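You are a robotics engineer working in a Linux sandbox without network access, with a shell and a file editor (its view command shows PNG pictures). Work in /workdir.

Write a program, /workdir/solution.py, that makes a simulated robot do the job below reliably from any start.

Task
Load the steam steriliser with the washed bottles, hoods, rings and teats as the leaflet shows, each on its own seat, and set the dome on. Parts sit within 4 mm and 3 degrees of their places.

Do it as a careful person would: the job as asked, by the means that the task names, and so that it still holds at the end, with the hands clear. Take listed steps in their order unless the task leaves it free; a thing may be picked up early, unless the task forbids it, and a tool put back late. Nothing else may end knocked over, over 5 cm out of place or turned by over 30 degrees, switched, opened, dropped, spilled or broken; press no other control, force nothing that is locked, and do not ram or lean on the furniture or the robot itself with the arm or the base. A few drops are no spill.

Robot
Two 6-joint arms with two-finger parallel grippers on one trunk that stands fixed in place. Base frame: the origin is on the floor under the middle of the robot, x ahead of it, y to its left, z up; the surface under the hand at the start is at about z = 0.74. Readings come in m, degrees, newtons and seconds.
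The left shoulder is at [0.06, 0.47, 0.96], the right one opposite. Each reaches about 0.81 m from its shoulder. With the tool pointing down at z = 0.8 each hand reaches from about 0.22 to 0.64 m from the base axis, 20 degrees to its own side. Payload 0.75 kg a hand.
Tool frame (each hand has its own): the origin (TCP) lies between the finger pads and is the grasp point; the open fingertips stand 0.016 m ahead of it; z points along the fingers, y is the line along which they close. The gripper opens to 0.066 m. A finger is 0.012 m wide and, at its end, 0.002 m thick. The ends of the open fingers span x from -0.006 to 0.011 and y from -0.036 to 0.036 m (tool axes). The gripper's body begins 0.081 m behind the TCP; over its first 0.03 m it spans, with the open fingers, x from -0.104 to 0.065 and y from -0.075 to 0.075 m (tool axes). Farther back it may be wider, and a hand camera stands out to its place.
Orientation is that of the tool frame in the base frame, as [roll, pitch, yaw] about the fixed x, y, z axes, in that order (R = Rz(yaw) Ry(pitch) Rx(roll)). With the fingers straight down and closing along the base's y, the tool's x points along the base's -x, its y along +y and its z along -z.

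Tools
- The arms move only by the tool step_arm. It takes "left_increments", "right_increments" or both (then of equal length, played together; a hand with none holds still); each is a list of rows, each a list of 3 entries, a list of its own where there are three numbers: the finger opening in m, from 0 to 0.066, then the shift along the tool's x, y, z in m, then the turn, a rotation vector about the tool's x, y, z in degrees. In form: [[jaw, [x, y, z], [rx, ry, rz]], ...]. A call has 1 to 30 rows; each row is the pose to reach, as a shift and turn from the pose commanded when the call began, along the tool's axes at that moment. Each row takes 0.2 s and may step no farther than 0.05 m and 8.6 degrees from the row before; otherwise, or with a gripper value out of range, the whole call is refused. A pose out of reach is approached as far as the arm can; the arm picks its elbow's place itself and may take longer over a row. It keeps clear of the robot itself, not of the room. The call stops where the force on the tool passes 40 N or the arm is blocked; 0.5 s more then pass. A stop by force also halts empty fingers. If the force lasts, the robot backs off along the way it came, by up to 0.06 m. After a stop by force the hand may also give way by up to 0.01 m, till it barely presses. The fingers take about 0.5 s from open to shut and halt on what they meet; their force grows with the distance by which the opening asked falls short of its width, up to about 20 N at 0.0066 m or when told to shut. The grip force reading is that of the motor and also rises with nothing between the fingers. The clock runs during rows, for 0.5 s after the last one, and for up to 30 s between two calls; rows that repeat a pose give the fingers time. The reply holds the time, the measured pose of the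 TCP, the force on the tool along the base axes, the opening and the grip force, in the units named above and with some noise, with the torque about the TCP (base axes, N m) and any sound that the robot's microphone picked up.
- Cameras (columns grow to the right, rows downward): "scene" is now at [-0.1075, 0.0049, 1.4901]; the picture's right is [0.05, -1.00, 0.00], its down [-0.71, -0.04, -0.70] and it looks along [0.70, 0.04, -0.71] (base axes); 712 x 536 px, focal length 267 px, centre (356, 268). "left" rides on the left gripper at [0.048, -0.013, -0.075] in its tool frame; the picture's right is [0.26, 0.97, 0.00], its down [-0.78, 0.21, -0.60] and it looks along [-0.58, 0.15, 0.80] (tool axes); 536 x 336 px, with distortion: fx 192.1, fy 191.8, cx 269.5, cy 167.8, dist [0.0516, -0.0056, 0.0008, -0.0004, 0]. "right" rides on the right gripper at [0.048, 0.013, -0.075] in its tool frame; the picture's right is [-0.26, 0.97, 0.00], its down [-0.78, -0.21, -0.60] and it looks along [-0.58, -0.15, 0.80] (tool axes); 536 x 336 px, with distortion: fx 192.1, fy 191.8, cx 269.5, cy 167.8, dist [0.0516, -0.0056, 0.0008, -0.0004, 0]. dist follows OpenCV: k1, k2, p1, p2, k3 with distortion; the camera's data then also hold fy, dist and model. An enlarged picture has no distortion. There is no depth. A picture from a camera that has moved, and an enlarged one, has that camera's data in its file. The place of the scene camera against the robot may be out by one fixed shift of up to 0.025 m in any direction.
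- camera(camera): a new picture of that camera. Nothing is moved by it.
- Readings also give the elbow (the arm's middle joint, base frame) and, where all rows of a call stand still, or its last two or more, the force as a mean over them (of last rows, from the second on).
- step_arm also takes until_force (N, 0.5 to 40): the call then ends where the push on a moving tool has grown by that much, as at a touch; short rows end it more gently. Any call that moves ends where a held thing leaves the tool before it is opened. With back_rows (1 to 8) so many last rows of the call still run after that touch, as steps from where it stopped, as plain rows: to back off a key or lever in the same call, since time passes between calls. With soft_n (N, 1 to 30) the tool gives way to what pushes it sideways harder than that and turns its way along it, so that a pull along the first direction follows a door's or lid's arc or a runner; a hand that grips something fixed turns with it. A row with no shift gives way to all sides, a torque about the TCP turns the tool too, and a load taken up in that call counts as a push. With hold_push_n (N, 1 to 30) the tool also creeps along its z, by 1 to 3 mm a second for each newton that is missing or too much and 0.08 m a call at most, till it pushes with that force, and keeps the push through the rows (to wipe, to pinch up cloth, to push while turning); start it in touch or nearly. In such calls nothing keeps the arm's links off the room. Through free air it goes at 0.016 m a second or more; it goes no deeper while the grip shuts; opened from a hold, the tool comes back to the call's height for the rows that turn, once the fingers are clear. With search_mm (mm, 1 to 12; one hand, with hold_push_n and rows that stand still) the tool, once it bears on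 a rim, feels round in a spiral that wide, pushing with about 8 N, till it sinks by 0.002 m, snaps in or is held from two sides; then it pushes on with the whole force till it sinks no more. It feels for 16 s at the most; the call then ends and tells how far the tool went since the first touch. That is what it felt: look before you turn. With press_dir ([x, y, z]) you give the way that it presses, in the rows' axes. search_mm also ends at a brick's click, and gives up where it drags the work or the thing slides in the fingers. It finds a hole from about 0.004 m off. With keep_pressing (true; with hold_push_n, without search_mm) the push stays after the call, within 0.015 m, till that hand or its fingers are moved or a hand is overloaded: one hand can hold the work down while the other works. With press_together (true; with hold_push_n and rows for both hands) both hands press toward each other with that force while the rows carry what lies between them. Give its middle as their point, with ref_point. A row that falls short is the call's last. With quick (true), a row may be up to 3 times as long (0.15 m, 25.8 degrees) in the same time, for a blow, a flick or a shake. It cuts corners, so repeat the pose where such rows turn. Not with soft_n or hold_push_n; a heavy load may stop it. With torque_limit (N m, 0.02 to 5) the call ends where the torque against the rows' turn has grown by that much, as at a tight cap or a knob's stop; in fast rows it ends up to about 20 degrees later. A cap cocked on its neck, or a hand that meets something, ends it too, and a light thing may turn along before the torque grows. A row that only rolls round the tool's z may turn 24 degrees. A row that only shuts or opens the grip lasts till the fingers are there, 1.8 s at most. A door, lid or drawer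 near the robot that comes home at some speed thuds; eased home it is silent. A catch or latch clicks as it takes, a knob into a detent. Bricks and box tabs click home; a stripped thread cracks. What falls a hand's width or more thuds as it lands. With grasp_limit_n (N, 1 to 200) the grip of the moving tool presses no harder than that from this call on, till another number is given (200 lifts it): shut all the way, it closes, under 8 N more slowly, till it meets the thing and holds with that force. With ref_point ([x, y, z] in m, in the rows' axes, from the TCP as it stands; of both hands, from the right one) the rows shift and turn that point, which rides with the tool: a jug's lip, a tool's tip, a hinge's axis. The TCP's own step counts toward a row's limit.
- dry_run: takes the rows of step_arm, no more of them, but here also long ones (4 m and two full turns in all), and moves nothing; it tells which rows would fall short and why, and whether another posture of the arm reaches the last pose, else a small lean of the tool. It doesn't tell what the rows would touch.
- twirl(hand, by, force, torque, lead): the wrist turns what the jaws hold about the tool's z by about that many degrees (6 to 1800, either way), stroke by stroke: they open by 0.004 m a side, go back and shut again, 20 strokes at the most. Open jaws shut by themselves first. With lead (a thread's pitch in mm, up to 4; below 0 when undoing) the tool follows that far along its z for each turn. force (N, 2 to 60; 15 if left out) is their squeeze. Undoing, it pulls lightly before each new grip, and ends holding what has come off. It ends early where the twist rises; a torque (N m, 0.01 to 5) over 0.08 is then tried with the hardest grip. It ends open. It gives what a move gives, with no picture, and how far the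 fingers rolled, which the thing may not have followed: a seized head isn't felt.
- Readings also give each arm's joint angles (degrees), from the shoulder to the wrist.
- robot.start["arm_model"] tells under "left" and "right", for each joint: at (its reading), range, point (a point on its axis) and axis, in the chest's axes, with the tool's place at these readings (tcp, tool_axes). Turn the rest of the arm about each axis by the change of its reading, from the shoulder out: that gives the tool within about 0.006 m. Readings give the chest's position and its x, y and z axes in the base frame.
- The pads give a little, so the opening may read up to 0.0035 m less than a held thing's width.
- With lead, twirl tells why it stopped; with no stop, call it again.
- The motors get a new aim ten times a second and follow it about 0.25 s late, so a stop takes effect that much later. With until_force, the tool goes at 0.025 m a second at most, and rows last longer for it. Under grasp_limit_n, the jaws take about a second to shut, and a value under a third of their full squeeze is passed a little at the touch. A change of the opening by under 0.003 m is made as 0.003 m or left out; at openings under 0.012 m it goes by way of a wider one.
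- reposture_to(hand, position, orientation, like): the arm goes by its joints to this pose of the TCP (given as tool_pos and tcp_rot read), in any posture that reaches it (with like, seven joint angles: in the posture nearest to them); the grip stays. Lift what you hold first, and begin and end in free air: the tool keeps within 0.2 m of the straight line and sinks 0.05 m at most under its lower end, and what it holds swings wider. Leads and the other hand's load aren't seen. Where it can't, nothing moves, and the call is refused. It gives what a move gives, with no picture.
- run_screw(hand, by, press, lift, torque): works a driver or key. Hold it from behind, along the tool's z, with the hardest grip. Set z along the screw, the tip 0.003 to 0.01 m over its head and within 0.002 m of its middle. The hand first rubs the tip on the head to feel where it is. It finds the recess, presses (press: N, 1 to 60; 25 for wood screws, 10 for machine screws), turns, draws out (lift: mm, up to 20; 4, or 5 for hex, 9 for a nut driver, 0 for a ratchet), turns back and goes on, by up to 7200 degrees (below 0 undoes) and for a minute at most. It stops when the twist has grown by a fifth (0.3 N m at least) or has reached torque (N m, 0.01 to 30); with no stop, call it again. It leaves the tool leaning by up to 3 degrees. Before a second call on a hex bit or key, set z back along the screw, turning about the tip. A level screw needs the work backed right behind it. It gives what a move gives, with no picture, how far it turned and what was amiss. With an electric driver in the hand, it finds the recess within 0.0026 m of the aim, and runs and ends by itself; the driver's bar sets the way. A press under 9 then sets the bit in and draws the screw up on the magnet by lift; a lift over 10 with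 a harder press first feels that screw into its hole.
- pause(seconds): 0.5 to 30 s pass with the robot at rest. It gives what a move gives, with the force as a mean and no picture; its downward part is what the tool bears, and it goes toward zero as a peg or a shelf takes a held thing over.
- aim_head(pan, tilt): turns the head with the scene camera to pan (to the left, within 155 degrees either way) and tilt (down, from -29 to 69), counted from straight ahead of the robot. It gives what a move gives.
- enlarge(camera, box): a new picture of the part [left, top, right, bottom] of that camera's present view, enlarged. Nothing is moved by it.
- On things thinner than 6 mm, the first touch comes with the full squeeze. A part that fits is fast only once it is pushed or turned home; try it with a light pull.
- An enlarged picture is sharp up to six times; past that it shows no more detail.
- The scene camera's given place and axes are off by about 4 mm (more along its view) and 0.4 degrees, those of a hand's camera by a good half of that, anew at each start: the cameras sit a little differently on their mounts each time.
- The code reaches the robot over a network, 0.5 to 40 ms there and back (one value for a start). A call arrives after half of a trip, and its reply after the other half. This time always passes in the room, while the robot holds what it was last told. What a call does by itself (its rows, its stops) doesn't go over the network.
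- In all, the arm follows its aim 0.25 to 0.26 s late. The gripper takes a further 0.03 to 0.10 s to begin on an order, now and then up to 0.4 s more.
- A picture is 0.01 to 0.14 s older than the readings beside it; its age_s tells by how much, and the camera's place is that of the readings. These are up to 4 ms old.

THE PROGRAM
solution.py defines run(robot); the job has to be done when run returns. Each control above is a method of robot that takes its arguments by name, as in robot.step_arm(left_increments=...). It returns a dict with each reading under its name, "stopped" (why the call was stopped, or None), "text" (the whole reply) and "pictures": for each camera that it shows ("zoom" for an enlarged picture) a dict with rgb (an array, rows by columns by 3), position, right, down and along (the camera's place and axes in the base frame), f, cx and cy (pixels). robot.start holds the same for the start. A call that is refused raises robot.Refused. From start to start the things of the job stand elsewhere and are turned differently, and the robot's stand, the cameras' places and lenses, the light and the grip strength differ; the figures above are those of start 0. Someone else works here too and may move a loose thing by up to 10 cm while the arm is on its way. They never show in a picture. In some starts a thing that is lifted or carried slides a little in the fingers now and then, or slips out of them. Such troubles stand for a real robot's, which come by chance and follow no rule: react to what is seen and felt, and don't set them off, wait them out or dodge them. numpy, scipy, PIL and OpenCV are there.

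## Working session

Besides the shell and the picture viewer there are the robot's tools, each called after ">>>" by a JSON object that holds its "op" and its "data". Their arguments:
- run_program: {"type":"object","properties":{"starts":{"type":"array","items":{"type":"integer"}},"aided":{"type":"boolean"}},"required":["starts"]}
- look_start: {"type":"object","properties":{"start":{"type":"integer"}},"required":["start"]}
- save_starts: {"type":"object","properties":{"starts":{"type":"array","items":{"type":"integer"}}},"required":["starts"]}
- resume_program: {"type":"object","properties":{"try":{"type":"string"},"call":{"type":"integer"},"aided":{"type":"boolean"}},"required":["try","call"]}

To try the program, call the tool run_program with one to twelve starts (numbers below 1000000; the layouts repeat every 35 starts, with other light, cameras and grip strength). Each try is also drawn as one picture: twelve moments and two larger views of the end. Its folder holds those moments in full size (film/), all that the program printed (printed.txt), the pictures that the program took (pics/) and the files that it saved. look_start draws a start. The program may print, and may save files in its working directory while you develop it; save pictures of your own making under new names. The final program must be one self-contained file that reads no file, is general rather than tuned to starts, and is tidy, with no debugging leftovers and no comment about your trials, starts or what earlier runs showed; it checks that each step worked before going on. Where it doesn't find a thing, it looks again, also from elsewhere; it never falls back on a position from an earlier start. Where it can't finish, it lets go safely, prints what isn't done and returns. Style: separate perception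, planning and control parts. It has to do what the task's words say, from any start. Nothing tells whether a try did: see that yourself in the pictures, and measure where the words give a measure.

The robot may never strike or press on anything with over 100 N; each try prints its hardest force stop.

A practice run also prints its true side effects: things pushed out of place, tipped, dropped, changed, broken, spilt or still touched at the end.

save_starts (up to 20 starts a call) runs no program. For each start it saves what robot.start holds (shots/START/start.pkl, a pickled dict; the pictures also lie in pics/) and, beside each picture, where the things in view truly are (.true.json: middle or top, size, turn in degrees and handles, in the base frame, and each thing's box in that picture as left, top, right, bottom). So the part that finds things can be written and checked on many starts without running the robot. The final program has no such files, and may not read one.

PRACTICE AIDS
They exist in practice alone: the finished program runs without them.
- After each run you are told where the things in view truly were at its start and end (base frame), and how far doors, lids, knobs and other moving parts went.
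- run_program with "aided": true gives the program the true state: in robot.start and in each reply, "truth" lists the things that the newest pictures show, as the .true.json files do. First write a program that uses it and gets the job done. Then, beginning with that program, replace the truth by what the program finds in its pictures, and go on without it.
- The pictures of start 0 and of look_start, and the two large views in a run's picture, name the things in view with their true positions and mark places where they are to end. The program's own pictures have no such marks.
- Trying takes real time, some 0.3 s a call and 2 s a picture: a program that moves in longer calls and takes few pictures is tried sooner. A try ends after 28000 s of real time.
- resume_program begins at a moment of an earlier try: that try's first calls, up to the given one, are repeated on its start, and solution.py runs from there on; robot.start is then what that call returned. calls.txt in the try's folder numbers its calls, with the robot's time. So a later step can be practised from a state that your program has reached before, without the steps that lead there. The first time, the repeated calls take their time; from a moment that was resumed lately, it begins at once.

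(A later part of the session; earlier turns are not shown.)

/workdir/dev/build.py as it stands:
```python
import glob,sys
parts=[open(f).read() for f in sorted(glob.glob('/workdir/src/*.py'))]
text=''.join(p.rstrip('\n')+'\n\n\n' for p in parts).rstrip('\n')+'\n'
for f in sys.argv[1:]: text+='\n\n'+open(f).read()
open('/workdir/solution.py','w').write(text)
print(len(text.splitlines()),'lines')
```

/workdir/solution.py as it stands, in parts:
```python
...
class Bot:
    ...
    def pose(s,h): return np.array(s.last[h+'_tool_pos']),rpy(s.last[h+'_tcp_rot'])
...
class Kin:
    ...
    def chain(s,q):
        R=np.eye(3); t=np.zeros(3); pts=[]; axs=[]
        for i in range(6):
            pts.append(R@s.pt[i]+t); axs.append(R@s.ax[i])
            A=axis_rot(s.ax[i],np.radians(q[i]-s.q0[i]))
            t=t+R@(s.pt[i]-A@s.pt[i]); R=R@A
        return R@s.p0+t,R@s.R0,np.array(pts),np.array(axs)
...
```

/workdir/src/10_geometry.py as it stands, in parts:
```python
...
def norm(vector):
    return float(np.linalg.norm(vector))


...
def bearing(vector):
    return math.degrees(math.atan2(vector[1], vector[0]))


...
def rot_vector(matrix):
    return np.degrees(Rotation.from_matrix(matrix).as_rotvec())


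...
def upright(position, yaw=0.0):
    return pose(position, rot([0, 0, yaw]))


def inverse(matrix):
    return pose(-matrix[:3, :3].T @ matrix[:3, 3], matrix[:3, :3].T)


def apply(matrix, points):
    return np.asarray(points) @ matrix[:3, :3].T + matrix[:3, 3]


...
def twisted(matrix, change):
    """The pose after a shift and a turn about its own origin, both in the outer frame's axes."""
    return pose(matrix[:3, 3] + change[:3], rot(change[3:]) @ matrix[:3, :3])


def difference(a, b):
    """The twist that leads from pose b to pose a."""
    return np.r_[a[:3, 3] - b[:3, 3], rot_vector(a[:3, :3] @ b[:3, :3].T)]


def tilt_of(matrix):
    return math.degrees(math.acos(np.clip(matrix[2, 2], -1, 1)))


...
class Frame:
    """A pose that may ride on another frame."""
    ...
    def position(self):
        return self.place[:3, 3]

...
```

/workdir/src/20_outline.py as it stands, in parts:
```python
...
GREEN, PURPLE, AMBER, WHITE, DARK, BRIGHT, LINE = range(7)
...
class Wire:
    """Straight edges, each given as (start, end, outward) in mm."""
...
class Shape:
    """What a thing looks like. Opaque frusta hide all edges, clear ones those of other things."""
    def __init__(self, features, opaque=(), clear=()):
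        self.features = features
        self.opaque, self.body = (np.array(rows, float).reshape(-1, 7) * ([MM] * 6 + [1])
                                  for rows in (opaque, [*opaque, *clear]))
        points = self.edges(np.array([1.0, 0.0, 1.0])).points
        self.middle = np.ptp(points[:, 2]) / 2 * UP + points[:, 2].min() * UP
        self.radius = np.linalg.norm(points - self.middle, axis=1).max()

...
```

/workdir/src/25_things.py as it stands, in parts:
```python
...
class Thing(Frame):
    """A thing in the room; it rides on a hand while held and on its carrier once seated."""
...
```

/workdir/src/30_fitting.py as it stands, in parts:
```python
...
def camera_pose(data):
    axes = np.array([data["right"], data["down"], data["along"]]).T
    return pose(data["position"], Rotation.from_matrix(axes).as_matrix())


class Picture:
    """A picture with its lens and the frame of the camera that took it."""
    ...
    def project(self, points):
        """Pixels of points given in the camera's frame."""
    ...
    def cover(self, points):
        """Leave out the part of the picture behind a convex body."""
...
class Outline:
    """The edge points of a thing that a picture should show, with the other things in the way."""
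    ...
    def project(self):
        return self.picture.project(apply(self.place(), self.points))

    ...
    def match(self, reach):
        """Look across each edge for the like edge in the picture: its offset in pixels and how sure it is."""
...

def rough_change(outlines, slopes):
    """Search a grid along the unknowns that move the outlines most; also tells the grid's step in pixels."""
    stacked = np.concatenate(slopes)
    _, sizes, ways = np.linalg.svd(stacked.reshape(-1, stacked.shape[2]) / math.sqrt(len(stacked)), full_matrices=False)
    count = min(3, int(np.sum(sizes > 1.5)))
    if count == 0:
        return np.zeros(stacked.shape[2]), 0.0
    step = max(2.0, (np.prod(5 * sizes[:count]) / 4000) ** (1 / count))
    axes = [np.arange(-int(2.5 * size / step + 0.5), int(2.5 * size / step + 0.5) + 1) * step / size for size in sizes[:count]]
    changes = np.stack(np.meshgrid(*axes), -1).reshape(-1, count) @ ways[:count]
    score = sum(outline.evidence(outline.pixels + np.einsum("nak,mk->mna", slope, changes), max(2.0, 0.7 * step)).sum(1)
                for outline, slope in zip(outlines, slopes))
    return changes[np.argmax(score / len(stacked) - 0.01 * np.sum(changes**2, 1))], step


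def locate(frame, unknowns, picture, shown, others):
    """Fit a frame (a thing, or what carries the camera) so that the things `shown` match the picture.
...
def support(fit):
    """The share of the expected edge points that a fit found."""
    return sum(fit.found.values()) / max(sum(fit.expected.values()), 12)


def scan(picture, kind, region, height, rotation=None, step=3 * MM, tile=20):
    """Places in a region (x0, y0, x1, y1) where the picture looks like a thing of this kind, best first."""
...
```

```bash
cd /workdir; python3 - <<'EOF'
s=open('/workdir/src/20_outline.py').read()
s=s.replace('''        points = self.edges(np.array([1.0, 0.0, 1.0])).points
        self.middle = np.ptp(points[:, 2]) / 2 * UP + points[:, 2].min() * UP
''','''        points = np.r_[self.edges(np.array([1.0, 0.0, 1.0])).points, self.body[:, [4, 1, 2]], self.body[:, [5, 1, 3]]]
        self.middle = (points[:, 2].min() + points[:, 2].max()) / 2 * UP
''')
open('/workdir/src/20_outline.py','w').write(s)
EOF
cat > src/27_robot.py <<'EOF'
# =====================================================================================
# The robot: its hand, its joints, and the errors of both
# =====================================================================================

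SIDES = ("left", "right")
WIDE_OPEN = 0.066
PAD = np.array([3.5, 0.0, 12.0]) * MM       # where the fingers touch what they hold, in the tool's frame
DOWN = np.diag([-1.0, 1.0, -1.0])
# The hand as stacks of rectangles (z, x0, x1, y0, y1) in mm; a finger's y counts outward from the opening.
FINGER = [(16, -1.6, 8.6, 0, 2.2), (-30, -17.6, 19, 4.4, 21), (-48, -25, 31, 6, 27), (-81, -25, 31, 6, 42)]
HAND_BODY = [
    [(-81, -30, 30, -75, 75), (-111, -30, 30, -75, 75)],
    [(-111, -32, 32, -38, 38), (-230, -32, 32, -38, 38)],
    [(-66, 38, 62, -26, 26), (-100, 30, 68, -26, 26)],
    [(-96, -108, -30, -23, 23), (-140, -113, -30, -23, 23)],
]


def tool_axes(yaw, tilt):
    """Fingers down, closing level, and pointing by `tilt` toward the bearing `yaw`."""
    return rot([0, 0, yaw]) @ rot([0, -tilt, 0]) @ DOWN


def tool_yaw(place):
    return bearing(place[:3, 1]) - 90


def prisms(stack):
    corners = [[(x, y, z) for x in (x0, x1) for y in (y0, y1)] for z, x0, x1, y0, y1 in stack]
    return [np.array([lower, upper], float) * MM for lower, upper in zip(corners, corners[1:])]


def finger_prisms(opening):
    return [(prism + [0, opening / 2, 0]) * [1, side, 1] for prism in prisms(FINGER) for side in (-1, 1)]


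def hand_prisms(opening):
    return finger_prisms(opening) + [prism for stack in HAND_BODY for prism in prisms(stack)]


def hand_points(opening, spacing=10 * MM):
    """Points over the surface of the hand."""
    points = []
    for prism in hand_prisms(opening):
        corners = prism.reshape(2, 2, 2, 3)
        counts = [2 + int(np.abs(np.diff(corners, axis=axis)).max() / spacing) for axis in range(3)]
        shares = np.stack(np.meshgrid(*(np.linspace(0, 1, count) for count in counts)), -1).reshape(-1, 3)
        shares = shares[np.any(shares % 1 == 0, 1)]
        weights = np.stack([1 - shares, shares], -1)
        points.append(np.einsum("ni,nj,nk,ijkc->nc", weights[:, 0], weights[:, 1], weights[:, 2], corners))
    points = np.concatenate(points)
    return points[points[:, 2] > -150 * MM]


def fingertip_shape(opening):
    """The edges of the fingers' ends as the hand's own camera sees them."""
    edges = [((-17.6, 4.35, -30), (-1.6, 0, 15), (-1, 0, 0)), ((-0.6, 0, 16), (7.6, 0, 15.9), (0, 0, 1)),
             ((8.6, 2.2, 15), (13.8, 12.6, -10), (1, 0.5, 0.3))]
    out = np.array([[0, 1, 0], [0, 1, 0], [0, 0, 0]]) * opening / 2 / MM
    return Shape([Wire([(np.array(edge) + out) * [1, side, 1] for edge in edges for side in (-1, 1)], DARK)])


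class Chain:
    """The joints of one arm: turret, shoulder, elbow, forearm roll, wrist pitch and wrist roll."""

    OFFSETS = np.array([[0, 0, 0], [0, 0, 0], [0.0595, 0, 0.3], [0, 0, 0.2], [0, 0, 0.1], [0, 0, 0.1047]])
    HAND, UPPER, FORE = 0.1997, math.hypot(0.0595, 0.3), 0.3
    MASSES = [(1, (0.02, 0, 0.2), 0.8), (2, (0, 0, 0.1), 0.33), (3, (0, 0, 0.06), 0.41), (4, (0, 0, 0.04), 0.12),
              (5, (-0.015, 0, -0.015), 0.55)]
    USUAL_TORQUES = np.array([1.0, 6.0, 3.0, 0.5, 0.5, 0.1])

    def __init__(self, side, start):
        model, used = start["arm_model"][side], [0, 1, 3, 4, 5, 6]
        self.shoulder = np.array(model["point"][1]) + start["chest position"]
        self.limits = np.array(model["range"], float)[used]
        self.sign = math.copysign(1, model["axis"][0][2])
        self.axes = np.array([[0, 0, self.sign], [0, 1, 0], [0, 1, 0], [0, 0, self.sign], [0, 1, 0], [0, 0, self.sign]])

    def links(self, joints):
        """The poses of the six links and of the tool."""
        links = [pose(self.shoulder)]
        for offset, axis, angle in zip(self.OFFSETS, self.axes, joints):
            links.append(links[-1] @ pose(offset, rot(axis * angle)))
        return np.array(links[1:] + [links[-1] @ pose([0, 0, self.HAND - self.OFFSETS[-1, 2]])])

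    def stretch(self, place):
        """Distance from the shoulder to the wrist."""
        return norm(place[:3, 3] - self.HAND * place[:3, 2] - self.shoulder)

    def joints(self, place):
        """Joint angles for a pose of the tool, elbow up; a pose out of reach gives a straight arm."""
        wrist = place[:3, 3] - self.HAND * place[:3, 2] - self.shoulder
        bend = math.acos(np.clip((wrist @ wrist - self.UPPER**2 - self.FORE**2) / (2 * self.UPPER * self.FORE), -1, 1))
        lean = (math.atan2(math.hypot(*wrist[:2]), wrist[2])
                - math.atan2(self.FORE * math.sin(bend), self.UPPER + self.FORE * math.cos(bend)))
        crank = math.atan2(self.OFFSETS[2, 0], self.OFFSETS[2, 2])
        rest = (rot([0, 0, bearing(wrist)]) @ rot([0, math.degrees(lean + bend), 0])).T @ place[:3, :3]
        return np.degrees([self.sign * math.atan2(wrist[1], wrist[0]), lean - crank, bend + crank,
                           self.sign * math.atan2(rest[1, 2], rest[0, 2]), math.acos(np.clip(rest[2, 2], -1, 1)),
                           self.sign * math.atan2(rest[2, 1], -rest[2, 0])])

    def joint_axes(self, links):
        return np.einsum("jab,jb->ja", links[:6, :3, :3], self.axes)

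    def loads(self, links):
        """Gravity's torque on each joint, as a share of what is usual for that joint."""
        moments = np.zeros((6, 3))
        for link, centre, mass in self.MASSES:
            moments[:link + 1] += 9.81 * mass * (apply(links[link], centre) - links[:link + 1, :3, 3])
        axes = self.joint_axes(links)
        return (moments[:, 0] * axes[:, 1] - moments[:, 1] * axes[:, 0]) / self.USUAL_TORQUES


class Calibration:
    """Kalman filter for how far the hand truly lies from where the motors read it.

    Its unknowns have unit variance: a small shift and turn of every link, an offset, a sag and a wobble of
    every joint, and a rest that holds only near the posture in which it was seen.
    """

    BASE, LINK, REST = doubt(15, 15, 0.4, 0.5), doubt(1.5, 1.5, 0.3, 0.3), doubt(1.0, 1.0, 0.2, 0.2)
    OFFSET, SAG, WOBBLE = 2.0, np.array([0, 1.0, 1.0, 1.0, 1.0, 0.3]), 0.7
    REST_FADES_OVER = 40.0

    def __init__(self, chain):
        self.chain = chain
        self.seen_at = np.zeros(6)
        size = self.slopes(self.seen_at).shape[1]
        self.mean, self.covariance = np.zeros(size), np.eye(size)

    def slopes(self, joints):
        """The twist of the tool that each unknown causes."""
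        links = self.chain.links(joints)
        frames = np.r_[[pose(self.chain.shoulder)], links]
        levers = np.radians(links[-1, :3, 3] - frames[:, :3, 3])
        spatial = np.zeros((len(frames), 6, 6))
        spatial[:, :3, :3] = spatial[:, 3:, 3:] = frames[:, :3, :3]
        spatial[:, :3, 3:] = np.cross(frames[:, :3, :3], levers[:, :, None], axis=1)
        turns = np.einsum("jab,jb->aj", spatial[1:7, :, 3:], self.chain.axes)
        gains = (self.OFFSET, self.SAG * self.chain.loads(links),
                 self.WOBBLE * np.sin(np.radians(joints)), self.WOBBLE * np.cos(np.radians(joints)))
        return np.hstack([spatial[0] @ self.BASE, *(spatial[1:] @ self.LINK), *(turns * gain for gain in gains), self.REST])

    def belief(self, joints):
        """Mean and covariance of the unknowns in this posture."""
        keep = np.ones(len(self.mean))
        keep[-6:] = 0.98 * math.exp(-norm(joints - self.seen_at) / self.REST_FADES_OVER)
        return self.mean * keep, self.covariance * np.outer(keep, keep) + np.diag(1 - keep**2)

    def error(self, joints):
        return self.slopes(joints) @ self.belief(joints)[0]

    def doubt(self, joints):
        slopes = self.slopes(joints)
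        return np.linalg.cholesky(slopes @ self.belief(joints)[1] @ slopes.T)

    def learn(self, joints, fit):
        """Take in a fit of the tool's pose that was made with doubt(joints) as its unknowns."""
        mean, covariance = self.belief(joints)
        gain = covariance @ np.linalg.solve(self.doubt(joints), self.slopes(joints)).T
        self.mean = mean + gain @ fit.change
        self.covariance = covariance - gain @ (np.eye(6) - fit.covariance) @ gain.T
        self.seen_at = joints


class Friction:
    """Kalman filters for how far each joint comes to rest from its command, by load and way of travel."""

    FIRST_GUESS = [[0, 0, -0.15, 0], [0, 0.6, -0.2, -0.4], [0, 0, -0.2, -0.2],
                   [0, 0.3, -0.25, 0], [0, -0.6, -0.25, 0], [0, 0, -0.3, 0]]
    SPREADS = np.array([0.5, 0.5, 0.15, 0.2])
    SCATTER = np.array([0.06, 0.15, 0.2, 0.2, 0.2, 0.2])

    def __init__(self):
        self.mean = np.array(self.FIRST_GUESS, float)
        self.covariance = np.tile(np.diag(self.SPREADS**2), (6, 1, 1))

    @staticmethod
    def features(loads, ways):
        return np.stack([np.ones(6), loads, ways, ways * np.abs(loads)], 1)

    def lag(self, loads, ways):
        return np.sum(self.mean * self.features(loads, ways), 1)

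    def learn(self, loads, ways, lag, travel):
        for j, features in enumerate(self.features(loads, ways)):
            drift = self.SCATTER[j] * (0.5 + min(travel / 20, 1.0))
            self.covariance[j] += np.diag([drift, 0.1 * drift, 0.2 * drift, 0]) ** 2
            if ways[j]:
                gain = self.covariance[j] @ features / (features @ self.covariance[j] @ features + self.SCATTER[j] ** 2)
                self.mean[j] += gain * (lag[j] - self.mean[j] @ features)
                self.covariance[j] -= np.outer(gain, features @ self.covariance[j])


EOF
cat > src/60_control.py <<'EOF'
# =====================================================================================
# Control
# =====================================================================================

class Setback(Exception):
    """A step did not go as planned; the job goes on after a new look at the room."""


FAST, SLOW = (30 * MM, 6.0), (12 * MM, 3.0)      # the longest shift and turn of a row


def between(start, end, share):
    return twisted(start, difference(end, start) * share)


class Arm:
    """One arm. `tool` is the best estimate of where its hand truly is, and all goals are true poses."""

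    STILL = 0.04        # a joint with less than this to go keeps its command

    def __init__(self, robot, side):
        self.robot, self.side = robot, side
        self.chain = Chain(side, robot.start)
        self.calibration, self.friction = Calibration(self.chain), Friction()
        self.tool = Frame(np.eye(4))
        self.read(robot.start)
        self.command, self.jaw = self.reading, WIDE_OPEN
        self.given_mount = inverse(self.reading) @ camera_pose(robot.start["pictures"][side])
        self.camera = Frame(self.given_mount, self.tool)
        self.mount_known = False
        self.held = None

    def read(self, reply):
        angles = np.radians(reply[self.side + "_tcp_rot"])
        self.opening = reply[self.side + "_opening"]
        self.set_reading(pose(reply[self.side + "_tool_pos"], Rotation.from_euler("xyz", angles).as_matrix()))

    def set_reading(self, reading):
        self.reading, self.joints = reading, self.chain.joints(reading)
        self.tool.local = twisted(reading, self.calibration.error(self.joints))

    def reading_for(self, goal):
        """What the motors read when the hand truly has this pose."""
        reading = goal
        for _ in range(3):
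            reading = twisted(goal, -self.calibration.error(self.chain.joints(reading)))
        return reading

    def reaches(self, goal, slack=0.0):
        reading = self.reading_for(goal)
        joints = self.chain.joints(reading)
        return (0.15 + slack < self.chain.stretch(reading) < 0.599 - slack and joints[4] > 12
                and np.all(np.abs(joints - self.chain.limits.mean(1)) < np.ptp(self.chain.limits, axis=1) / 2 - 4))

    def uncertainty(self, goal):
        """Standard deviation of where the hand would truly be at this goal."""
        return float(np.linalg.norm(self.calibration.doubt(self.chain.joints(goal))[:3], 2))

    def follow(self, legs):
        """Go through (goal, pace) legs in straight lines, leading each joint by its friction."""
        start, anchor = self.tool.place, self.joints.copy()
        first, aim, ways = self.joints, self.chain.joints(self.command), np.zeros(6)
        commands = []
        for goal, (shift, turn) in legs:
            step = difference(goal, start)
            count = math.ceil(1.3 * max(norm(step[:3]) / shift, norm(step[3:]) / turn) + 0.5)
            for share in np.arange(1, count + 1) / count:
                joints = self.chain.joints(self.reading_for(between(start, goal, share / 2 + (1 - math.cos(math.pi * share)) / 4)))
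                moving = np.abs(joints - anchor) > self.STILL
                ways[moving], anchor[moving] = np.sign(joints - anchor)[moving], joints[moving]
                lag = self.friction.lag(self.chain.loads(self.chain.links(joints)), ways)
                aim = np.where(ways != 0, joints - lag, aim)
                commands.append(self.chain.links(aim)[-1])
            start = goal
        self.send(commands + commands[-1:])
        self.friction.learn(self.chain.loads(self.chain.links(self.joints)), ways, self.joints - aim, norm(self.joints - first))

    def send(self, commands, **options):
        poses = [self.command]
        for command in commands:
            step = difference(command, poses[-1])
            count = math.ceil(max(norm(step[:3]) / 0.049, norm(step[3:]) / 8.4, 1))
            poses += [between(poses[-1], command, (i + 1) / count) for i in range(count)]
        for chunk in np.array_split(np.array(poses[1:]), math.ceil((len(poses) - 1) / 30)):
            steps = inverse(self.command) @ chunk
            rows = [[self.jaw, step[:3, 3].tolist(), rot_vector(step[:3, :3]).tolist()] for step in steps]
            reply = self.robot.step_arm(**{self.side + "_increments": rows}, **options)
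            self.read(reply)
            self.command = chunk[-1]
            if reply["stopped"]:
                self.command = self.reading
                raise Setback(f"the {self.side} arm was stopped: {reply['stopped']}")

    def miss(self, goal):
        """How far the hand is from a goal: sideways and in height (mm), and in angle."""
        step = difference(goal, self.tool.place)
        return norm(step[:2]) / MM, abs(step[2]) / MM, norm(step[3:])

    def settle(self, goal, sideways, height=2.0, angle=1.2, tries=5):
        """Correct until the hand is within these tolerances of the goal; tells whether it got there."""
        for _ in range(tries):
            if np.all(np.less(self.miss(goal), (sideways, height, angle))):
                return True
            self.follow([(goal, SLOW)])
        return bool(np.all(np.less(self.miss(goal), (sideways, height, angle))))

    def set_jaw(self, opening, **options):
        self.jaw = float(opening)
        self.send([self.command] * 3, **options)


EOF
cat > src/40_seeing.py <<'EOF'
# =====================================================================================
# Perception: what the cameras tell about the room and the hands
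# =====================================================================================

WORKSPACE = (0.15, -0.52, 0.80, 0.72)       # x0, y0, x1, y1 of the table top that is searched
ENLARGEMENT = 4


class Eyes:
    """Keeps the list of things, and the hands' calibrations, in step with the pictures."""

    def __init__(self, robot, arms):
        self.robot, self.arms = robot, arms
        self.things = []
        self.overview = robot.start["pictures"]["scene"]
        self.scene_camera = Frame(camera_pose(self.overview))

    def of_kind(self, kind):
        return [thing for thing in self.things if thing.kind is kind]

    def scene_picture(self, points):
        """Enlarged scene pictures round the points, joined into one, with the arms left out."""
        whole = Picture(self.overview, self.scene_camera)
        pixels = np.clip(whole.project(apply(inverse(self.scene_camera.place), points)), 0, whole.size)
        tile = whole.size // ENLARGEMENT
        counts = np.clip(np.ceil(np.ptp(pixels, axis=0) / tile), 1, ENLARGEMENT).astype(int)
        corner = np.clip((pixels.min(0) + pixels.max(0) - counts * tile) / 2, 0, whole.size - counts * tile).astype(int)
        tiles = [[self.robot.enlarge(camera="scene", box=[int(edge) for edge in (*start, *(start + tile))])["pictures"]["zoom"]
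                  for start in (corner + tile * [column, row] for column in range(counts[0]))] for row in range(counts[1])]
        joined = np.vstack([np.hstack([data["rgb"] for data in row]) for row in tiles])
        picture = Picture({**tiles[0][0], "rgb": joined}, self.scene_camera)
        ball = 45 * MM * np.r_[np.eye(3), -np.eye(3)]
        for arm in self.arms:
            for prism in hand_prisms(arm.opening):
                picture.cover(apply(arm.tool.place, prism.reshape(-1, 3)))
            joints = arm.chain.links(arm.joints)[[1, 2, 4], :3, 3]
            for one, other in zip(joints, joints[1:]):
                picture.cover(np.r_[one + ball, other + ball])
        return picture

    def hand_picture(self, arm):
        data = self.robot.camera(camera=arm.side)["pictures"][arm.side]
        arm.set_reading(camera_pose(data) @ inverse(arm.given_mount))
        picture = Picture(data, arm.camera)
        if not arm.mount_known and arm.held is None:
            fingers = Thing(None, np.eye(4), arm.tool, fingertip_shape(arm.opening))
            unknowns = np.kron(np.eye(2), arm.given_mount[:3, :3]) @ doubt(1.3, 2.6, 0.15, 0.15)
            fit = locate(arm.camera, unknowns, picture, [fingers], [])
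            if support(fit) > 0.7:
                arm.camera.local, arm.mount_known = fit.local, True
        for prism in finger_prisms(arm.opening):
            picture.cover(apply(arm.tool.place, prism.reshape(-1, 3)))
        return picture

    def orient(self, arm, picture, landmarks):
        """Find where the hand truly is from things whose places are known; tells whether that worked."""
        fit = locate(arm.tool, arm.calibration.doubt(arm.joints), picture, landmarks, self.things)
        trusted = support(fit) > 0.45 and sum(fit.found.values()) >= 25 and norm(fit.change) < 7
        if trusted:
            arm.calibration.learn(arm.joints, fit)
            arm.set_reading(arm.reading)
        return trusted

    def look(self, arm, unsure=None):
        """Take a hand picture and orient the hand by all that stands still, but for one thing."""
        picture = self.hand_picture(arm)
        self.orient(arm, picture, [thing for thing in self.things if thing not in (unsure, arm.held)])
        return picture

    def refit(self, thing, picture, unknowns, least=0.5):
        """Correct a thing's place from a picture; tells whether it was seen. The unknowns are in the room's axes."""
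        if thing.parent is not None:
            unknowns = np.kron(np.eye(2), thing.parent.place[:3, :3].T) @ unknowns
        fit = locate(thing, unknowns, picture, [thing], self.things)
        seen = support(fit) > least and norm(fit.change) < 5
        if seen:
            thing.local = fit.local
        return seen

    def find(self, kind, picture, wanted):
        """Add up to so many upright things of a kind, where the picture shows them on free ground."""
        for _, place in scan(picture, kind, WORKSPACE, kind.ground)[:4 * wanted + 8]:
            if wanted == 0:
                break
            if any(norm(place[:2, 3] - other.position[:2]) < 0.8 * (kind.bulk[:, 4].max() + other.kind.bulk[:, 4].max())
                   for other in self.things):
                continue
            unknowns = doubt(3, 0 if self.things else 12, 0, 5 if kind.period else 0)
            thing = Thing(kind, place)
            fits = []
            for yaw in range(-kind.period // 2, max(kind.period // 2, 1), 15):
                thing.local = upright(place[:3, 3], yaw)
                fits.append(locate(thing, unknowns, picture, [thing], self.things))
            best = max(fits, key=support)
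            if support(best) > 0.55:
                thing.local = best.local
                self.things.append(thing)
                wanted -= 1

    def level_scene_camera(self, picture):
        """Move the scene camera's frame so that the steriliser stands upright on the table."""
        steriliser, = self.of_kind(STERILISER)
        self.refit(steriliser, picture, doubt(12, 12, 0.5, 2))
        standing = upright([*steriliser.position[:2], TABLE], bearing(steriliser.place[:3, 0]))
        self.scene_camera.local = standing @ inverse(steriliser.place) @ self.scene_camera.local
        steriliser.local = standing

    def survey(self):
        """Look over the whole table for all things."""
        x0, y0, x1, y1 = WORKSPACE
        picture = self.scene_picture([(x, y, z) for x in (x0, x1) for y in (y0, y1) for z in (TABLE, TABLE + 0.1)])
        if not self.things:
            self.find(STERILISER, picture, 1)
            if not self.things:
                return picture
            self.level_scene_camera(picture)
        for kind in (DOME, RACK, RING, TEAT, BOTTLE, HOOD):
            missing = kind.count - len(self.of_kind(kind))
            if missing:
                self.find(kind, picture, missing)
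        return picture


EOF
cat > dev/hooks.py <<'EOF'
# ---- development hooks (not part of the final program)
import pickle, time
np.set_printoptions(precision=4, suppress=True, linewidth=170)
LOG = []
class Recorder:
    def __init__(s, robot):
        s._r = robot; s.start = robot.start; s.Refused = robot.Refused; s.n = 0; s.clock = 0; s.truth = robot.start.get('truth')
    def __getattr__(s, name):
        def call(**kw):
            r = getattr(s._r, name)(**kw); s.n += 1; s.clock = r.get('clock', s.clock); s.last = r
            if r.get('truth'): s.truth = r['truth']
            LOG.append(('call', s.n, name, kw, {k: (v if k != 'pictures' else {c: {a: b for a, b in d.items() if a != 'rgb'} for c, d in v.items()}) for k, v in r.items()}))
            return r
        return call
def draw(picture, things, others, scale=1.5, gamma=0.7, cover=True):
    im = (255 * (np.clip(picture.rgb[:, :, ::-1], 0, 255) / 255.) ** gamma).astype('uint8')
    if cover:
        c, _ = cv2.findContours(picture.covered, cv2.RETR_LIST, cv2.CHAIN_APPROX_NONE); cv2.drawContours(im, c, -1, (0, 160, 0), 1)
    im = cv2.resize(im, None, fx=scale, fy=scale, interpolation=cv2.INTER_CUBIC)
    for t in things:
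        o = Outline(picture, t, others)
        if not len(o): continue
        off, sure = o.match(2)
        for i, px in enumerate(o.pixels):
            c = (0, 0, 255) if sure[i] < 0.4 else (255, 0, 0) if abs(off[i]) < 1.2 else (0, 255, 255)
            cv2.circle(im, tuple((((px + 0.5) * scale - 0.5) * 8).astype(int).tolist()), 8, c, -1, cv2.LINE_AA, 3)
    return im
NAMES = {'steriliser': 'steriliser', 'rack': 'rack', 'hood': 'hood', 'bottle': 'bottle', 'ring': 'ring', 'teat': 'teat', 'dome': 'dome'}
def versus_truth(things, truth):
    if not truth: return
    S = [t for t in truth if 'steriliser' in t['name'] and 'dome' not in t['name']]
    own = [t for t in things if t.kind is STERILISER]
    off = own[0].position[:2] - S[0]['centre'][:2] if S and own else np.zeros(2)
    print('world offset', (off * 1000).round(1))
    for t in things:
        c = [u for u in truth if t.kind.name in u['name']]
        if not c: print('  ', t.kind.name, t.position); continue
        u = min(c, key=lambda u: norm(t.position[:2] - off - u['centre'][:2]))
        print('  ', t.kind.name, t.position, 'err', ((t.position[:2] - off - u['centre'][:2]) * 1000).round(1), 'yaw', round(bearing(t.place[:3, 0]), 1), u['yaw'] + 90)
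EOF
cat > dev/x1.py <<'EOF'
def run(robot):
    robot = Recorder(robot)
    arms = [Arm(robot, side) for side in SIDES]
    eyes = Eyes(robot, arms)
    for arm, y in zip(arms, (0.55, -0.5)):
        arm.follow([(pose([0.25, y, 1.1], tool_axes(0, 0)), FAST)])
        print(arm.miss(pose([0.25, y, 1.1], tool_axes(0, 0))))
    t = time.time()
    p = eyes.survey()
    print('survey', time.time() - t, p.size, [(l[4]['pictures']['zoom']['f'], l[4]['pictures']['zoom']['cx'], l[4]['pictures']['zoom']['cy']) for l in LOG if l[2] == 'enlarge'])
    print('scene camera change', difference(eyes.scene_camera.place, camera_pose(eyes.overview)))
    cv2.imwrite('survey.jpg', draw(p, eyes.things, eyes.things, 1.0))
    pickle.dump((LOG, robot.start), open('log.pkl', 'wb'))
    versus_truth(eyes.things, robot.start['truth'])
EOF
python3 dev/build.py dev/hooks.py dev/x1.py; python3 -c "
exec(open('solution.py').read())
import time
s=pickle.load(open('shots/3/start.pkl','rb'))
class R: start=s
a=Arm(R,'left'); print(a.joints,s['left_joint angles'],difference(a.chain.links(a.joints)[-1],a.reading),a.chain.loads(a.chain.links(a.joints)))
t=time.time(); [a.reading_for(a.reading) for _ in range(100)]; print(time.time()-t, a.uncertainty(a.reading), len(hand_points(0.06)))
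"
```

```text
1082 linesTraceback (most recent call last):
  File "<string>", line 2, in <module>
    exec(open('solution.py').read())
    ~~~~^^^^^^^^^^^^^^^^^^^^^^^^^^^^
  File "<string>", line 498, in <module>
  File "<string>", line 505, in Calibration
NameError: name 'doubt' is not defined
```

```bash
cd /workdir; python3 - <<'EOF'
s=open('/workdir/src/30_fitting.py').read()
a=s.index('def doubt('); b=s.index('def rough_change')
d=s[a:b]; open('/workdir/src/30_fitting.py','w').write(s[:a]+s[b:])
g=open('/workdir/src/10_geometry.py').read()
g=g.replace('def tilt_of(',d+'def tilt_of(')
open('/workdir/src/10_geometry.py','w').write(g)
EOF
python3 dev/build.py dev/hooks.py dev/x1.py; python3 -c "
exec(open('solution.py').read())
import time
s=pickle.load(open('shots/3/start.pkl','rb'))
class R: start=s
a=Arm(R,'left'); print(a.joints,s['left_joint angles'],difference(a.chain.links(a.joints)[-1],a.reading),a.chain.loads(a.chain.links(a.joints)))
t=time.time(); [a.reading_for(a.reading) for _ in range(100)]; print(time.time()-t, a.uncertainty(a.reading), len(hand_points(0.06)))
"
```

```text
1082 lines
[ 25.102  -11.063  104.8013   0.024   87.0229  24.9988] [25.1, -11.1, 0.0, 104.8, 0.1, 87.0, 24.9] [0. 0. 0. 0. 0. 0.] [ 0.      0.5441  1.1335  0.0678  0.1326 -0.0042]
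0.06705260276794434 0.023886139220005376 1498
```

>>> {"op": "run_program", "data": {"starts": [0,3,11,14], "aided": true}}

```text
start 0: the program ran to its end; ended at 9 s after 8 calls; force stops 0; side effects: none; picture: runs/007_start0/film.png
truly, at the start (base frame, m): steam steriliser middle [0.476, 0.05, 0.832], turned -90.0 degrees; purple washed hood middle [0.512, 0.467, 0.767], turned -86.0 degrees; purple washed ring middle [0.438, 0.462, 0.754], turned -86.0 degrees; purple washed bottle middle [0.599, 0.399, 0.79], turned 94.0 degrees; amber teat middle [0.37, 0.457, 0.765], turned -86.0 degrees; purple washed hood middle [0.517, 0.393, 0.767], turned -86.0 degrees; purple washed ring middle [0.443, 0.388, 0.754], turned -86.0 degrees; amber teat middle [0.375, 0.384, 0.765], turned -86.0 degrees; purple washed bottle middle [0.594, 0.473, 0.79], turned 94.0 degrees; purple washed bottle middle [0.604, 0.325, 0.79], turned 94.0 degrees; purple washed hood middle [0.522, 0.32, 0.767], turned -86.0 degrees; purple washed ring middle [0.448, 0.314, 0.754], turned -86.0 degrees; upper rack middle [0.396, -0.185, 0.762], turned -90.0 degrees; amber teat middle [0.38, 0.31, 0.765], turned -86.0 degrees; purple washed bottle middle [0.609, 0.251, 0.79], turned 94.0 degrees; purple washed hood middle [0.527, 0.246, 0.767], turned -86.0 degrees
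truly, at the end (base frame, m): steam steriliser middle [0.476, 0.05, 0.832], turned -90.0 degrees; purple washed hood middle [0.512, 0.467, 0.767], turned -86.0 degrees; purple washed ring middle [0.438, 0.462, 0.754], turned -86.0 degrees; purple washed bottle middle [0.599, 0.399, 0.79], turned 94.0 degrees; amber teat middle [0.37, 0.457, 0.765], turned -86.0 degrees; purple washed hood middle [0.517, 0.393, 0.767], turned -86.0 degrees; purple washed ring middle [0.443, 0.388, 0.754], turned -86.0 degrees; amber teat middle [0.375, 0.384, 0.765], turned -86.0 degrees; purple washed bottle middle [0.594, 0.473, 0.79], turned 94.0 degrees; purple washed bottle middle [0.604, 0.325, 0.79], turned 94.0 degrees; purple washed hood middle [0.522, 0.32, 0.767], turned -86.0 degrees; purple washed ring middle [0.448, 0.314, 0.754], turned -86.0 degrees; upper rack middle [0.396, -0.185, 0.762], turned -90.0 degrees; amber teat middle [0.38, 0.31, 0.765], turned -86.0 degrees; purple washed bottle middle [0.609, 0.251, 0.79], turned 94.0 degrees; purple washed hood middle [0.527, 0.246, 0.767], turned -86.0 degrees
(2.2022715545545584, np.float64(1.3000000000000789), 1.2208263763327085)
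(3.4058772731852653, np.float64(2.5000000000001688), 1.307582596490954)
survey 12.858816862106323 [2136 1072] [(1066.8, 1172.0, 360.0), (1066.8, 460.0, 360.0), (1066.8, -252.0, 360.0), (1066.8, 1172.0, -176.0), (1066.8, 460.0, -176.0), (1066.8, -252.0, -176.0)]
scene camera change [-0.002   0.0044  0.0158 -0.3291 -0.1484  0.0004]
world offset [23.4  8.3]
   steriliser [0.4994 0.0583 0.74  ] err [0. 0.] yaw -0.1 0.0
   ring [0.456 0.481 0.744] err [-5.4 10.7] yaw 0.0 4.0
   ring [0.4662 0.3294 0.744 ] err [-5.3  7.1] yaw 0.0 4.0
   ring [0.4714 0.2536 0.744 ] err [  0.  -68.7] yaw 0.0 4.0
   ring [0.4612 0.4051 0.744 ] err [-5.2  8.8] yaw 0.0 4.0
   teat [0.3864 0.4764 0.744 ] err [-7.  11.1] yaw 0.0 4.0
   teat [0.402 0.249 0.744] err [ -1.5 -69.3] yaw 0.0 4.0
   teat [0.3969 0.3248 0.744 ] err [-6.6  6.6] yaw 0.0 4.0
   teat [0.3916 0.4008 0.744 ] err [-6.8  8.5] yaw 0.0 4.0
   bottle [0.6222 0.4164 0.744 ] err [-0.2  9.1] yaw 0.0 184.0
   bottle [0.6274 0.3405 0.744 ] err [-0.   7.2] yaw 0.0 184.0
   bottle [0.617  0.4924 0.744 ] err [-0.4 11.2] yaw 0.0 184.0
   bottle [0.6322 0.2643 0.744 ] err [-0.2  5.1] yaw 0.0 184.0
   hood [0.5409 0.334  0.744 ] err [-4.5  5.7] yaw 0.0 4.0

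start 3: the program ran to its end; ended at 8 s after 10 calls; force stops 0; side effects: none; picture: runs/007_start3/film.png
truly, at the start (base frame, m): steam steriliser middle [0.376, 0.1, 0.832], turned -90.0 degrees; purple washed hood middle [0.418, 0.511, 0.767], turned -90.0 degrees; purple washed ring middle [0.344, 0.511, 0.754], turned -90.0 degrees; purple washed bottle middle [0.5, 0.437, 0.79], turned 90.0 degrees; amber teat middle [0.276, 0.511, 0.765], turned -90.0 degrees; purple washed hood middle [0.418, 0.437, 0.767], turned -90.0 degrees; purple washed ring middle [0.344, 0.437, 0.754], turned -90.0 degrees; amber teat middle [0.276, 0.437, 0.765], turned -90.0 degrees; purple washed bottle middle [0.5, 0.511, 0.79], turned 90.0 degrees; purple washed bottle middle [0.5, 0.363, 0.79], turned 90.0 degrees; purple washed hood middle [0.418, 0.363, 0.767], turned -90.0 degrees; purple washed ring middle [0.344, 0.363, 0.754], turned -90.0 degrees; upper rack middle [0.286, -0.151, 0.762], turned -89.0 degrees; amber teat middle [0.276, 0.363, 0.765], turned -90.0 degrees; purple washed bottle middle [0.5, 0.289, 0.79], turned 90.0 degrees; purple washed hood middle [0.418, 0.289, 0.767], turned -90.0 degrees
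truly, at the end (base frame, m): steam steriliser middle [0.376, 0.1, 0.832], turned -90.0 degrees; purple washed hood middle [0.418, 0.511, 0.767], turned -90.0 degrees; purple washed ring middle [0.344, 0.511, 0.754], turned -90.0 degrees; purple washed bottle middle [0.5, 0.437, 0.79], turned 90.0 degrees; amber teat middle [0.276, 0.511, 0.765], turned -90.0 degrees; purple washed hood middle [0.418, 0.437, 0.767], turned -90.0 degrees; purple washed ring middle [0.344, 0.437, 0.754], turned -90.0 degrees; amber teat middle [0.276, 0.437, 0.765], turned -90.0 degrees; purple washed bottle middle [0.5, 0.511, 0.79], turned 90.0 degrees; purple washed bottle middle [0.5, 0.363, 0.79], turned 90.0 degrees; purple washed hood middle [0.418, 0.363, 0.767], turned -90.0 degrees; purple washed ring middle [0.344, 0.363, 0.754], turned -90.0 degrees; upper rack middle [0.286, -0.151, 0.762], turned -89.0 degrees; amber teat middle [0.276, 0.363, 0.765], turned -90.0 degrees; purple washed bottle middle [0.5, 0.289, 0.79], turned 90.0 degrees; purple washed hood middle [0.418, 0.289, 0.767], turned -90.0 degrees
(2.1023796041628806, np.float64(2.0000000000000018), 1.0049874358174038)
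(2.262741699796978, np.float64(3.4000000000000696), 1.2685251227717766)
survey 14.193429946899414 [2848 1072] [(1303.8, 1424.0, 436.0), (1303.8, 712.0, 436.0), (1303.8, 0.0, 436.0), (1303.8, -712.0, 436.0), (1303.8, 1424.0, -100.0), (1303.8, 712.0, -100.0), (1303.8, 0.0, -100.0), (1303.8, -712.0, -100.0)]
scene camera change [-0.0012 -0.0051  0.0116  0.3871 -0.0941 -0.0003]
world offset [11.8  0.4]
   steriliser [0.3878 0.1004 0.74  ] err [0. 0.] yaw 0.1 0.0
   ring [0.3503 0.4457 0.744 ] err [-5.5  8.3] yaw 0.0 0.0
   ring [0.3501 0.5217 0.744 ] err [-5.7 10.3] yaw 0.0 0.0
   ring [0.3504 0.2938 0.744 ] err [ -5.3 -69.6] yaw 0.0 0.0
   ring [0.3504 0.3698 0.744 ] err [-5.4  6.4] yaw 0.0 0.0
   teat [0.2805 0.4459 0.744 ] err [-7.3  8.5] yaw 0.0 0.0
   teat [0.2806 0.2939 0.744 ] err [ -7.2 -69.5] yaw 0.0 0.0
   teat [0.2804 0.5219 0.744 ] err [-7.4 10.4] yaw 0.0 0.0
   teat [0.2805 0.3699 0.744 ] err [-7.3  6.5] yaw 0.0 0.0
   bottle [0.5113 0.4464 0.744 ] err [-0.5  9. ] yaw 0.0 180.0
   bottle [0.5111 0.5225 0.744 ] err [-0.7 11.1] yaw 0.0 180.0
   bottle [0.5113 0.2942 0.744 ] err [-0.4  4.7] yaw 0.0 180.0
   bottle [0.5114 0.3701 0.744 ] err [-0.4  6.7] yaw 0.0 180.0

start 11: the program ran to its end; ended at 8 s after 8 calls; force stops 0; side effects: none; picture: runs/007_start11/film.png
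truly, at the start (base frame, m): steam steriliser middle [0.476, 0.05, 0.832], turned -90.0 degrees; purple washed hood middle [0.511, 0.466, 0.767], turned -90.0 degrees; purple washed ring middle [0.437, 0.466, 0.754], turned -90.0 degrees; purple washed bottle middle [0.593, 0.392, 0.79], turned 90.0 degrees; amber teat middle [0.369, 0.466, 0.765], turned -90.0 degrees; purple washed hood middle [0.511, 0.392, 0.767], turned -90.0 degrees; purple washed ring middle [0.437, 0.392, 0.754], turned -90.0 degrees; amber teat middle [0.369, 0.392, 0.765], turned -90.0 degrees; purple washed bottle middle [0.593, 0.466, 0.79], turned 90.0 degrees; purple washed bottle middle [0.593, 0.318, 0.79], turned 90.0 degrees; purple washed hood middle [0.511, 0.318, 0.767], turned -90.0 degrees; purple washed ring middle [0.437, 0.318, 0.754], turned -90.0 degrees; upper rack middle [0.389, -0.183, 0.762], turned -91.0 degrees; amber teat middle [0.369, 0.318, 0.765], turned -90.0 degrees; purple washed bottle middle [0.593, 0.244, 0.79], turned 90.0 degrees; purple washed hood middle [0.511, 0.244, 0.767], turned -90.0 degrees
truly, at the end (base frame, m): steam steriliser middle [0.476, 0.05, 0.832], turned -90.0 degrees; purple washed hood middle [0.511, 0.466, 0.767], turned -90.0 degrees; purple washed ring middle [0.437, 0.466, 0.754], turned -90.0 degrees; purple washed bottle middle [0.593, 0.392, 0.79], turned 90.0 degrees; amber teat middle [0.369, 0.466, 0.765], turned -90.0 degrees; purple washed hood middle [0.511, 0.392, 0.767], turned -90.0 degrees; purple washed ring middle [0.437, 0.392, 0.754], turned -90.0 degrees; amber teat middle [0.369, 0.392, 0.765], turned -90.0 degrees; purple washed bottle middle [0.593, 0.466, 0.79], turned 90.0 degrees; purple washed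 bottle middle [0.593, 0.318, 0.79], turned 90.0 degrees; purple washed hood middle [0.511, 0.318, 0.767], turned -90.0 degrees; purple washed ring middle [0.437, 0.318, 0.754], turned -90.0 degrees; upper rack middle [0.389, -0.183, 0.762], turned -91.0 degrees; amber teat middle [0.369, 0.318, 0.765], turned -90.0 degrees; purple washed bottle middle [0.593, 0.244, 0.79], turned 90.0 degrees; purple washed hood middle [0.511, 0.244, 0.767], turned -90.0 degrees
(1.7464249196573345, np.float64(0.09999999999998899), 1.081986033019886)
(1.9723082923316084, np.float64(2.4000000000001798), 1.0999999999999894)
survey 12.269376993179321 [2136 1072] [(1083.8, 1348.0, 556.0), (1083.8, 636.0, 556.0), (1083.8, -76.0, 556.0), (1083.8, 1348.0, 20.0), (1083.8, 636.0, 20.0), (1083.8, -76.0, 20.0)]
scene camera change [ 0.0025  0.0029  0.0108 -0.2206  0.1917 -0.0004]
world offset [27.1 -2.4]
   steriliser [0.5031 0.0476 0.74  ] err [0. 0.] yaw -0.2 0.0
   ring [0.4585 0.2466 0.744 ] err [ -5.6 -69. ] yaw 0.0 0.0
   ring [0.4593 0.4749 0.744 ] err [-4.8 11.4] yaw 0.0 0.0
   ring [0.459  0.3226 0.744 ] err [-5.2  7. ] yaw 0.0 0.0
   ring [0.4591 0.3988 0.744 ] err [-5.1  9.2] yaw 0.0 0.0
   teat [0.3897 0.4749 0.744 ] err [-6.4 11.3] yaw 0.0 0.0
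   teat [0.3891 0.3226 0.744 ] err [-7.   7.1] yaw 0.0 0.0
   teat [0.3889 0.2466 0.744 ] err [ -7.2 -69. ] yaw 0.0 0.0
   teat [0.3895 0.3989 0.744 ] err [-6.6  9.3] yaw 0.0 0.0
   bottle [0.6203 0.3224 0.744 ] err [0.1 6.8] yaw 0.0 180.0
   bottle [0.6204 0.3985 0.744 ] err [0.3 8.9] yaw 0.0 180.0
   bottle [0.6206 0.4748 0.744 ] err [ 0.5 11.2] yaw 0.0 180.0
   bottle [0.6201 0.2463 0.744 ] err [-0.1  4.7] yaw 0.0 180.0

start 14: the program ran to its end; ended at 9 s after 10 calls; force stops 0; side effects: none; picture: runs/007_start14/film.png
truly, at the start (base frame, m): steam steriliser middle [0.476, 0.1, 0.832], turned -90.0 degrees; purple washed hood middle [0.511, 0.516, 0.767], turned -90.0 degrees; purple washed ring middle [0.437, 0.516, 0.754], turned -90.0 degrees; purple washed bottle middle [0.593, 0.442, 0.79], turned 90.0 degrees; amber teat middle [0.369, 0.516, 0.765], turned -90.0 degrees; purple washed hood middle [0.511, 0.442, 0.767], turned -90.0 degrees; purple washed ring middle [0.437, 0.442, 0.754], turned -90.0 degrees; amber teat middle [0.369, 0.442, 0.765], turned -90.0 degrees; purple washed bottle middle [0.593, 0.516, 0.79], turned 90.0 degrees; purple washed bottle middle [0.593, 0.368, 0.79], turned 90.0 degrees; purple washed hood middle [0.511, 0.368, 0.767], turned -90.0 degrees; purple washed ring middle [0.437, 0.368, 0.754], turned -90.0 degrees; upper rack middle [0.393, -0.124, 0.762], turned -89.0 degrees; amber teat middle [0.369, 0.368, 0.765], turned -90.0 degrees; purple washed bottle middle [0.593, 0.294, 0.79], turned 90.0 degrees; purple washed hood middle [0.511, 0.294, 0.767], turned -90.0 degrees
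truly, at the end (base frame, m): steam steriliser middle [0.476, 0.1, 0.832], turned -90.0 degrees; purple washed hood middle [0.511, 0.516, 0.767], turned -90.0 degrees; purple washed ring middle [0.437, 0.516, 0.754], turned -90.0 degrees; purple washed bottle middle [0.593, 0.442, 0.79], turned 90.0 degrees; amber teat middle [0.369, 0.516, 0.765], turned -90.0 degrees; purple washed hood middle [0.511, 0.442, 0.767], turned -90.0 degrees; purple washed ring middle [0.437, 0.442, 0.754], turned -90.0 degrees; amber teat middle [0.369, 0.442, 0.765], turned -90.0 degrees; purple washed bottle middle [0.593, 0.516, 0.79], turned 90.0 degrees; purple washed bottle middle [0.593, 0.368, 0.79], turned 90.0 degrees; purple washed hood middle [0.511, 0.368, 0.767], turned -90.0 degrees; purple washed ring middle [0.437, 0.368, 0.754], turned -90.0 degrees; upper rack middle [0.393, -0.124, 0.762], turned -89.0 degrees; amber teat middle [0.369, 0.368, 0.765], turned -90.0 degrees; purple washed bottle middle [0.593, 0.294, 0.79], turned 90.0 degrees; purple washed hood middle [0.511, 0.294, 0.767], turned -90.0 degrees
(1.4866068747318437, np.float64(1.6000000000000458), 0.8604750034389825)
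(3.7999999999999976, np.float64(2.6000000000001577), 1.459114154790341)
survey 13.903685569763184 [2848 1072] [(1084.4, 1424.0, 228.0), (1084.4, 712.0, 228.0), (1084.4, 0.0, 228.0), (1084.4, -712.0, 228.0), (1084.4, 1424.0, -308.0), (1084.4, 712.0, -308.0), (1084.4, 0.0, -308.0), (1084.4, -712.0, -308.0)]
scene camera change [-0.0062  0.0036  0.0079 -0.269  -0.4601  0.0011]
world offset [10.4 20.9]
   steriliser [0.4864 0.1209 0.74  ] err [0. 0.] yaw -0.2 0.0
   ring [0.4423 0.3953 0.744 ] err [-5.1  6.3] yaw 0.0 0.0
   ring [0.4426 0.4716 0.744 ] err [-4.8  8.6] yaw 0.0 0.0
   ring [0.4427 0.5477 0.744 ] err [-4.7 10.7] yaw 0.0 0.0
   ring [0.442  0.3193 0.744 ] err [ -5.3 -69.6] yaw 0.0 0.0
   teat [0.3728 0.4719 0.744 ] err [-6.5  9. ] yaw 0.0 0.0
   teat [0.373 0.548 0.744] err [-6.4 11. ] yaw 0.0 0.0
   teat [0.3724 0.3198 0.744 ] err [ -7.  -69.2] yaw 0.0 0.0
   teat [0.3726 0.3958 0.744 ] err [-6.8  6.9] yaw 0.0 0.0
   bottle [0.6042 0.5477 0.744 ] err [ 0.8 10.7] yaw 0.0 180.0
   bottle [0.6037 0.3955 0.744 ] err [0.4 6.5] yaw 0.0 180.0
   bottle [0.6039 0.4715 0.744 ] err [0.5 8.6] yaw 0.0 180.0
   bottle [0.6035 0.3192 0.744 ] err [0.1 4.3] yaw 0.0 180.0
   hood [0.517  0.3946 0.744 ] err [-4.4  5.6] yaw 0.0 0.0
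   hood [0.5168 0.3187 0.744 ] err [-4.5  3.7] yaw 0.0 0.0
```

```bash
cd /workdir; python3 -c "
import cv2
im=cv2.imread('runs/007_start3/survey.jpg'); print(im.shape); cv2.imwrite('pics/m.png',im[150:1000,600:2400])"
```

```text
(1072, 2848, 3)
```

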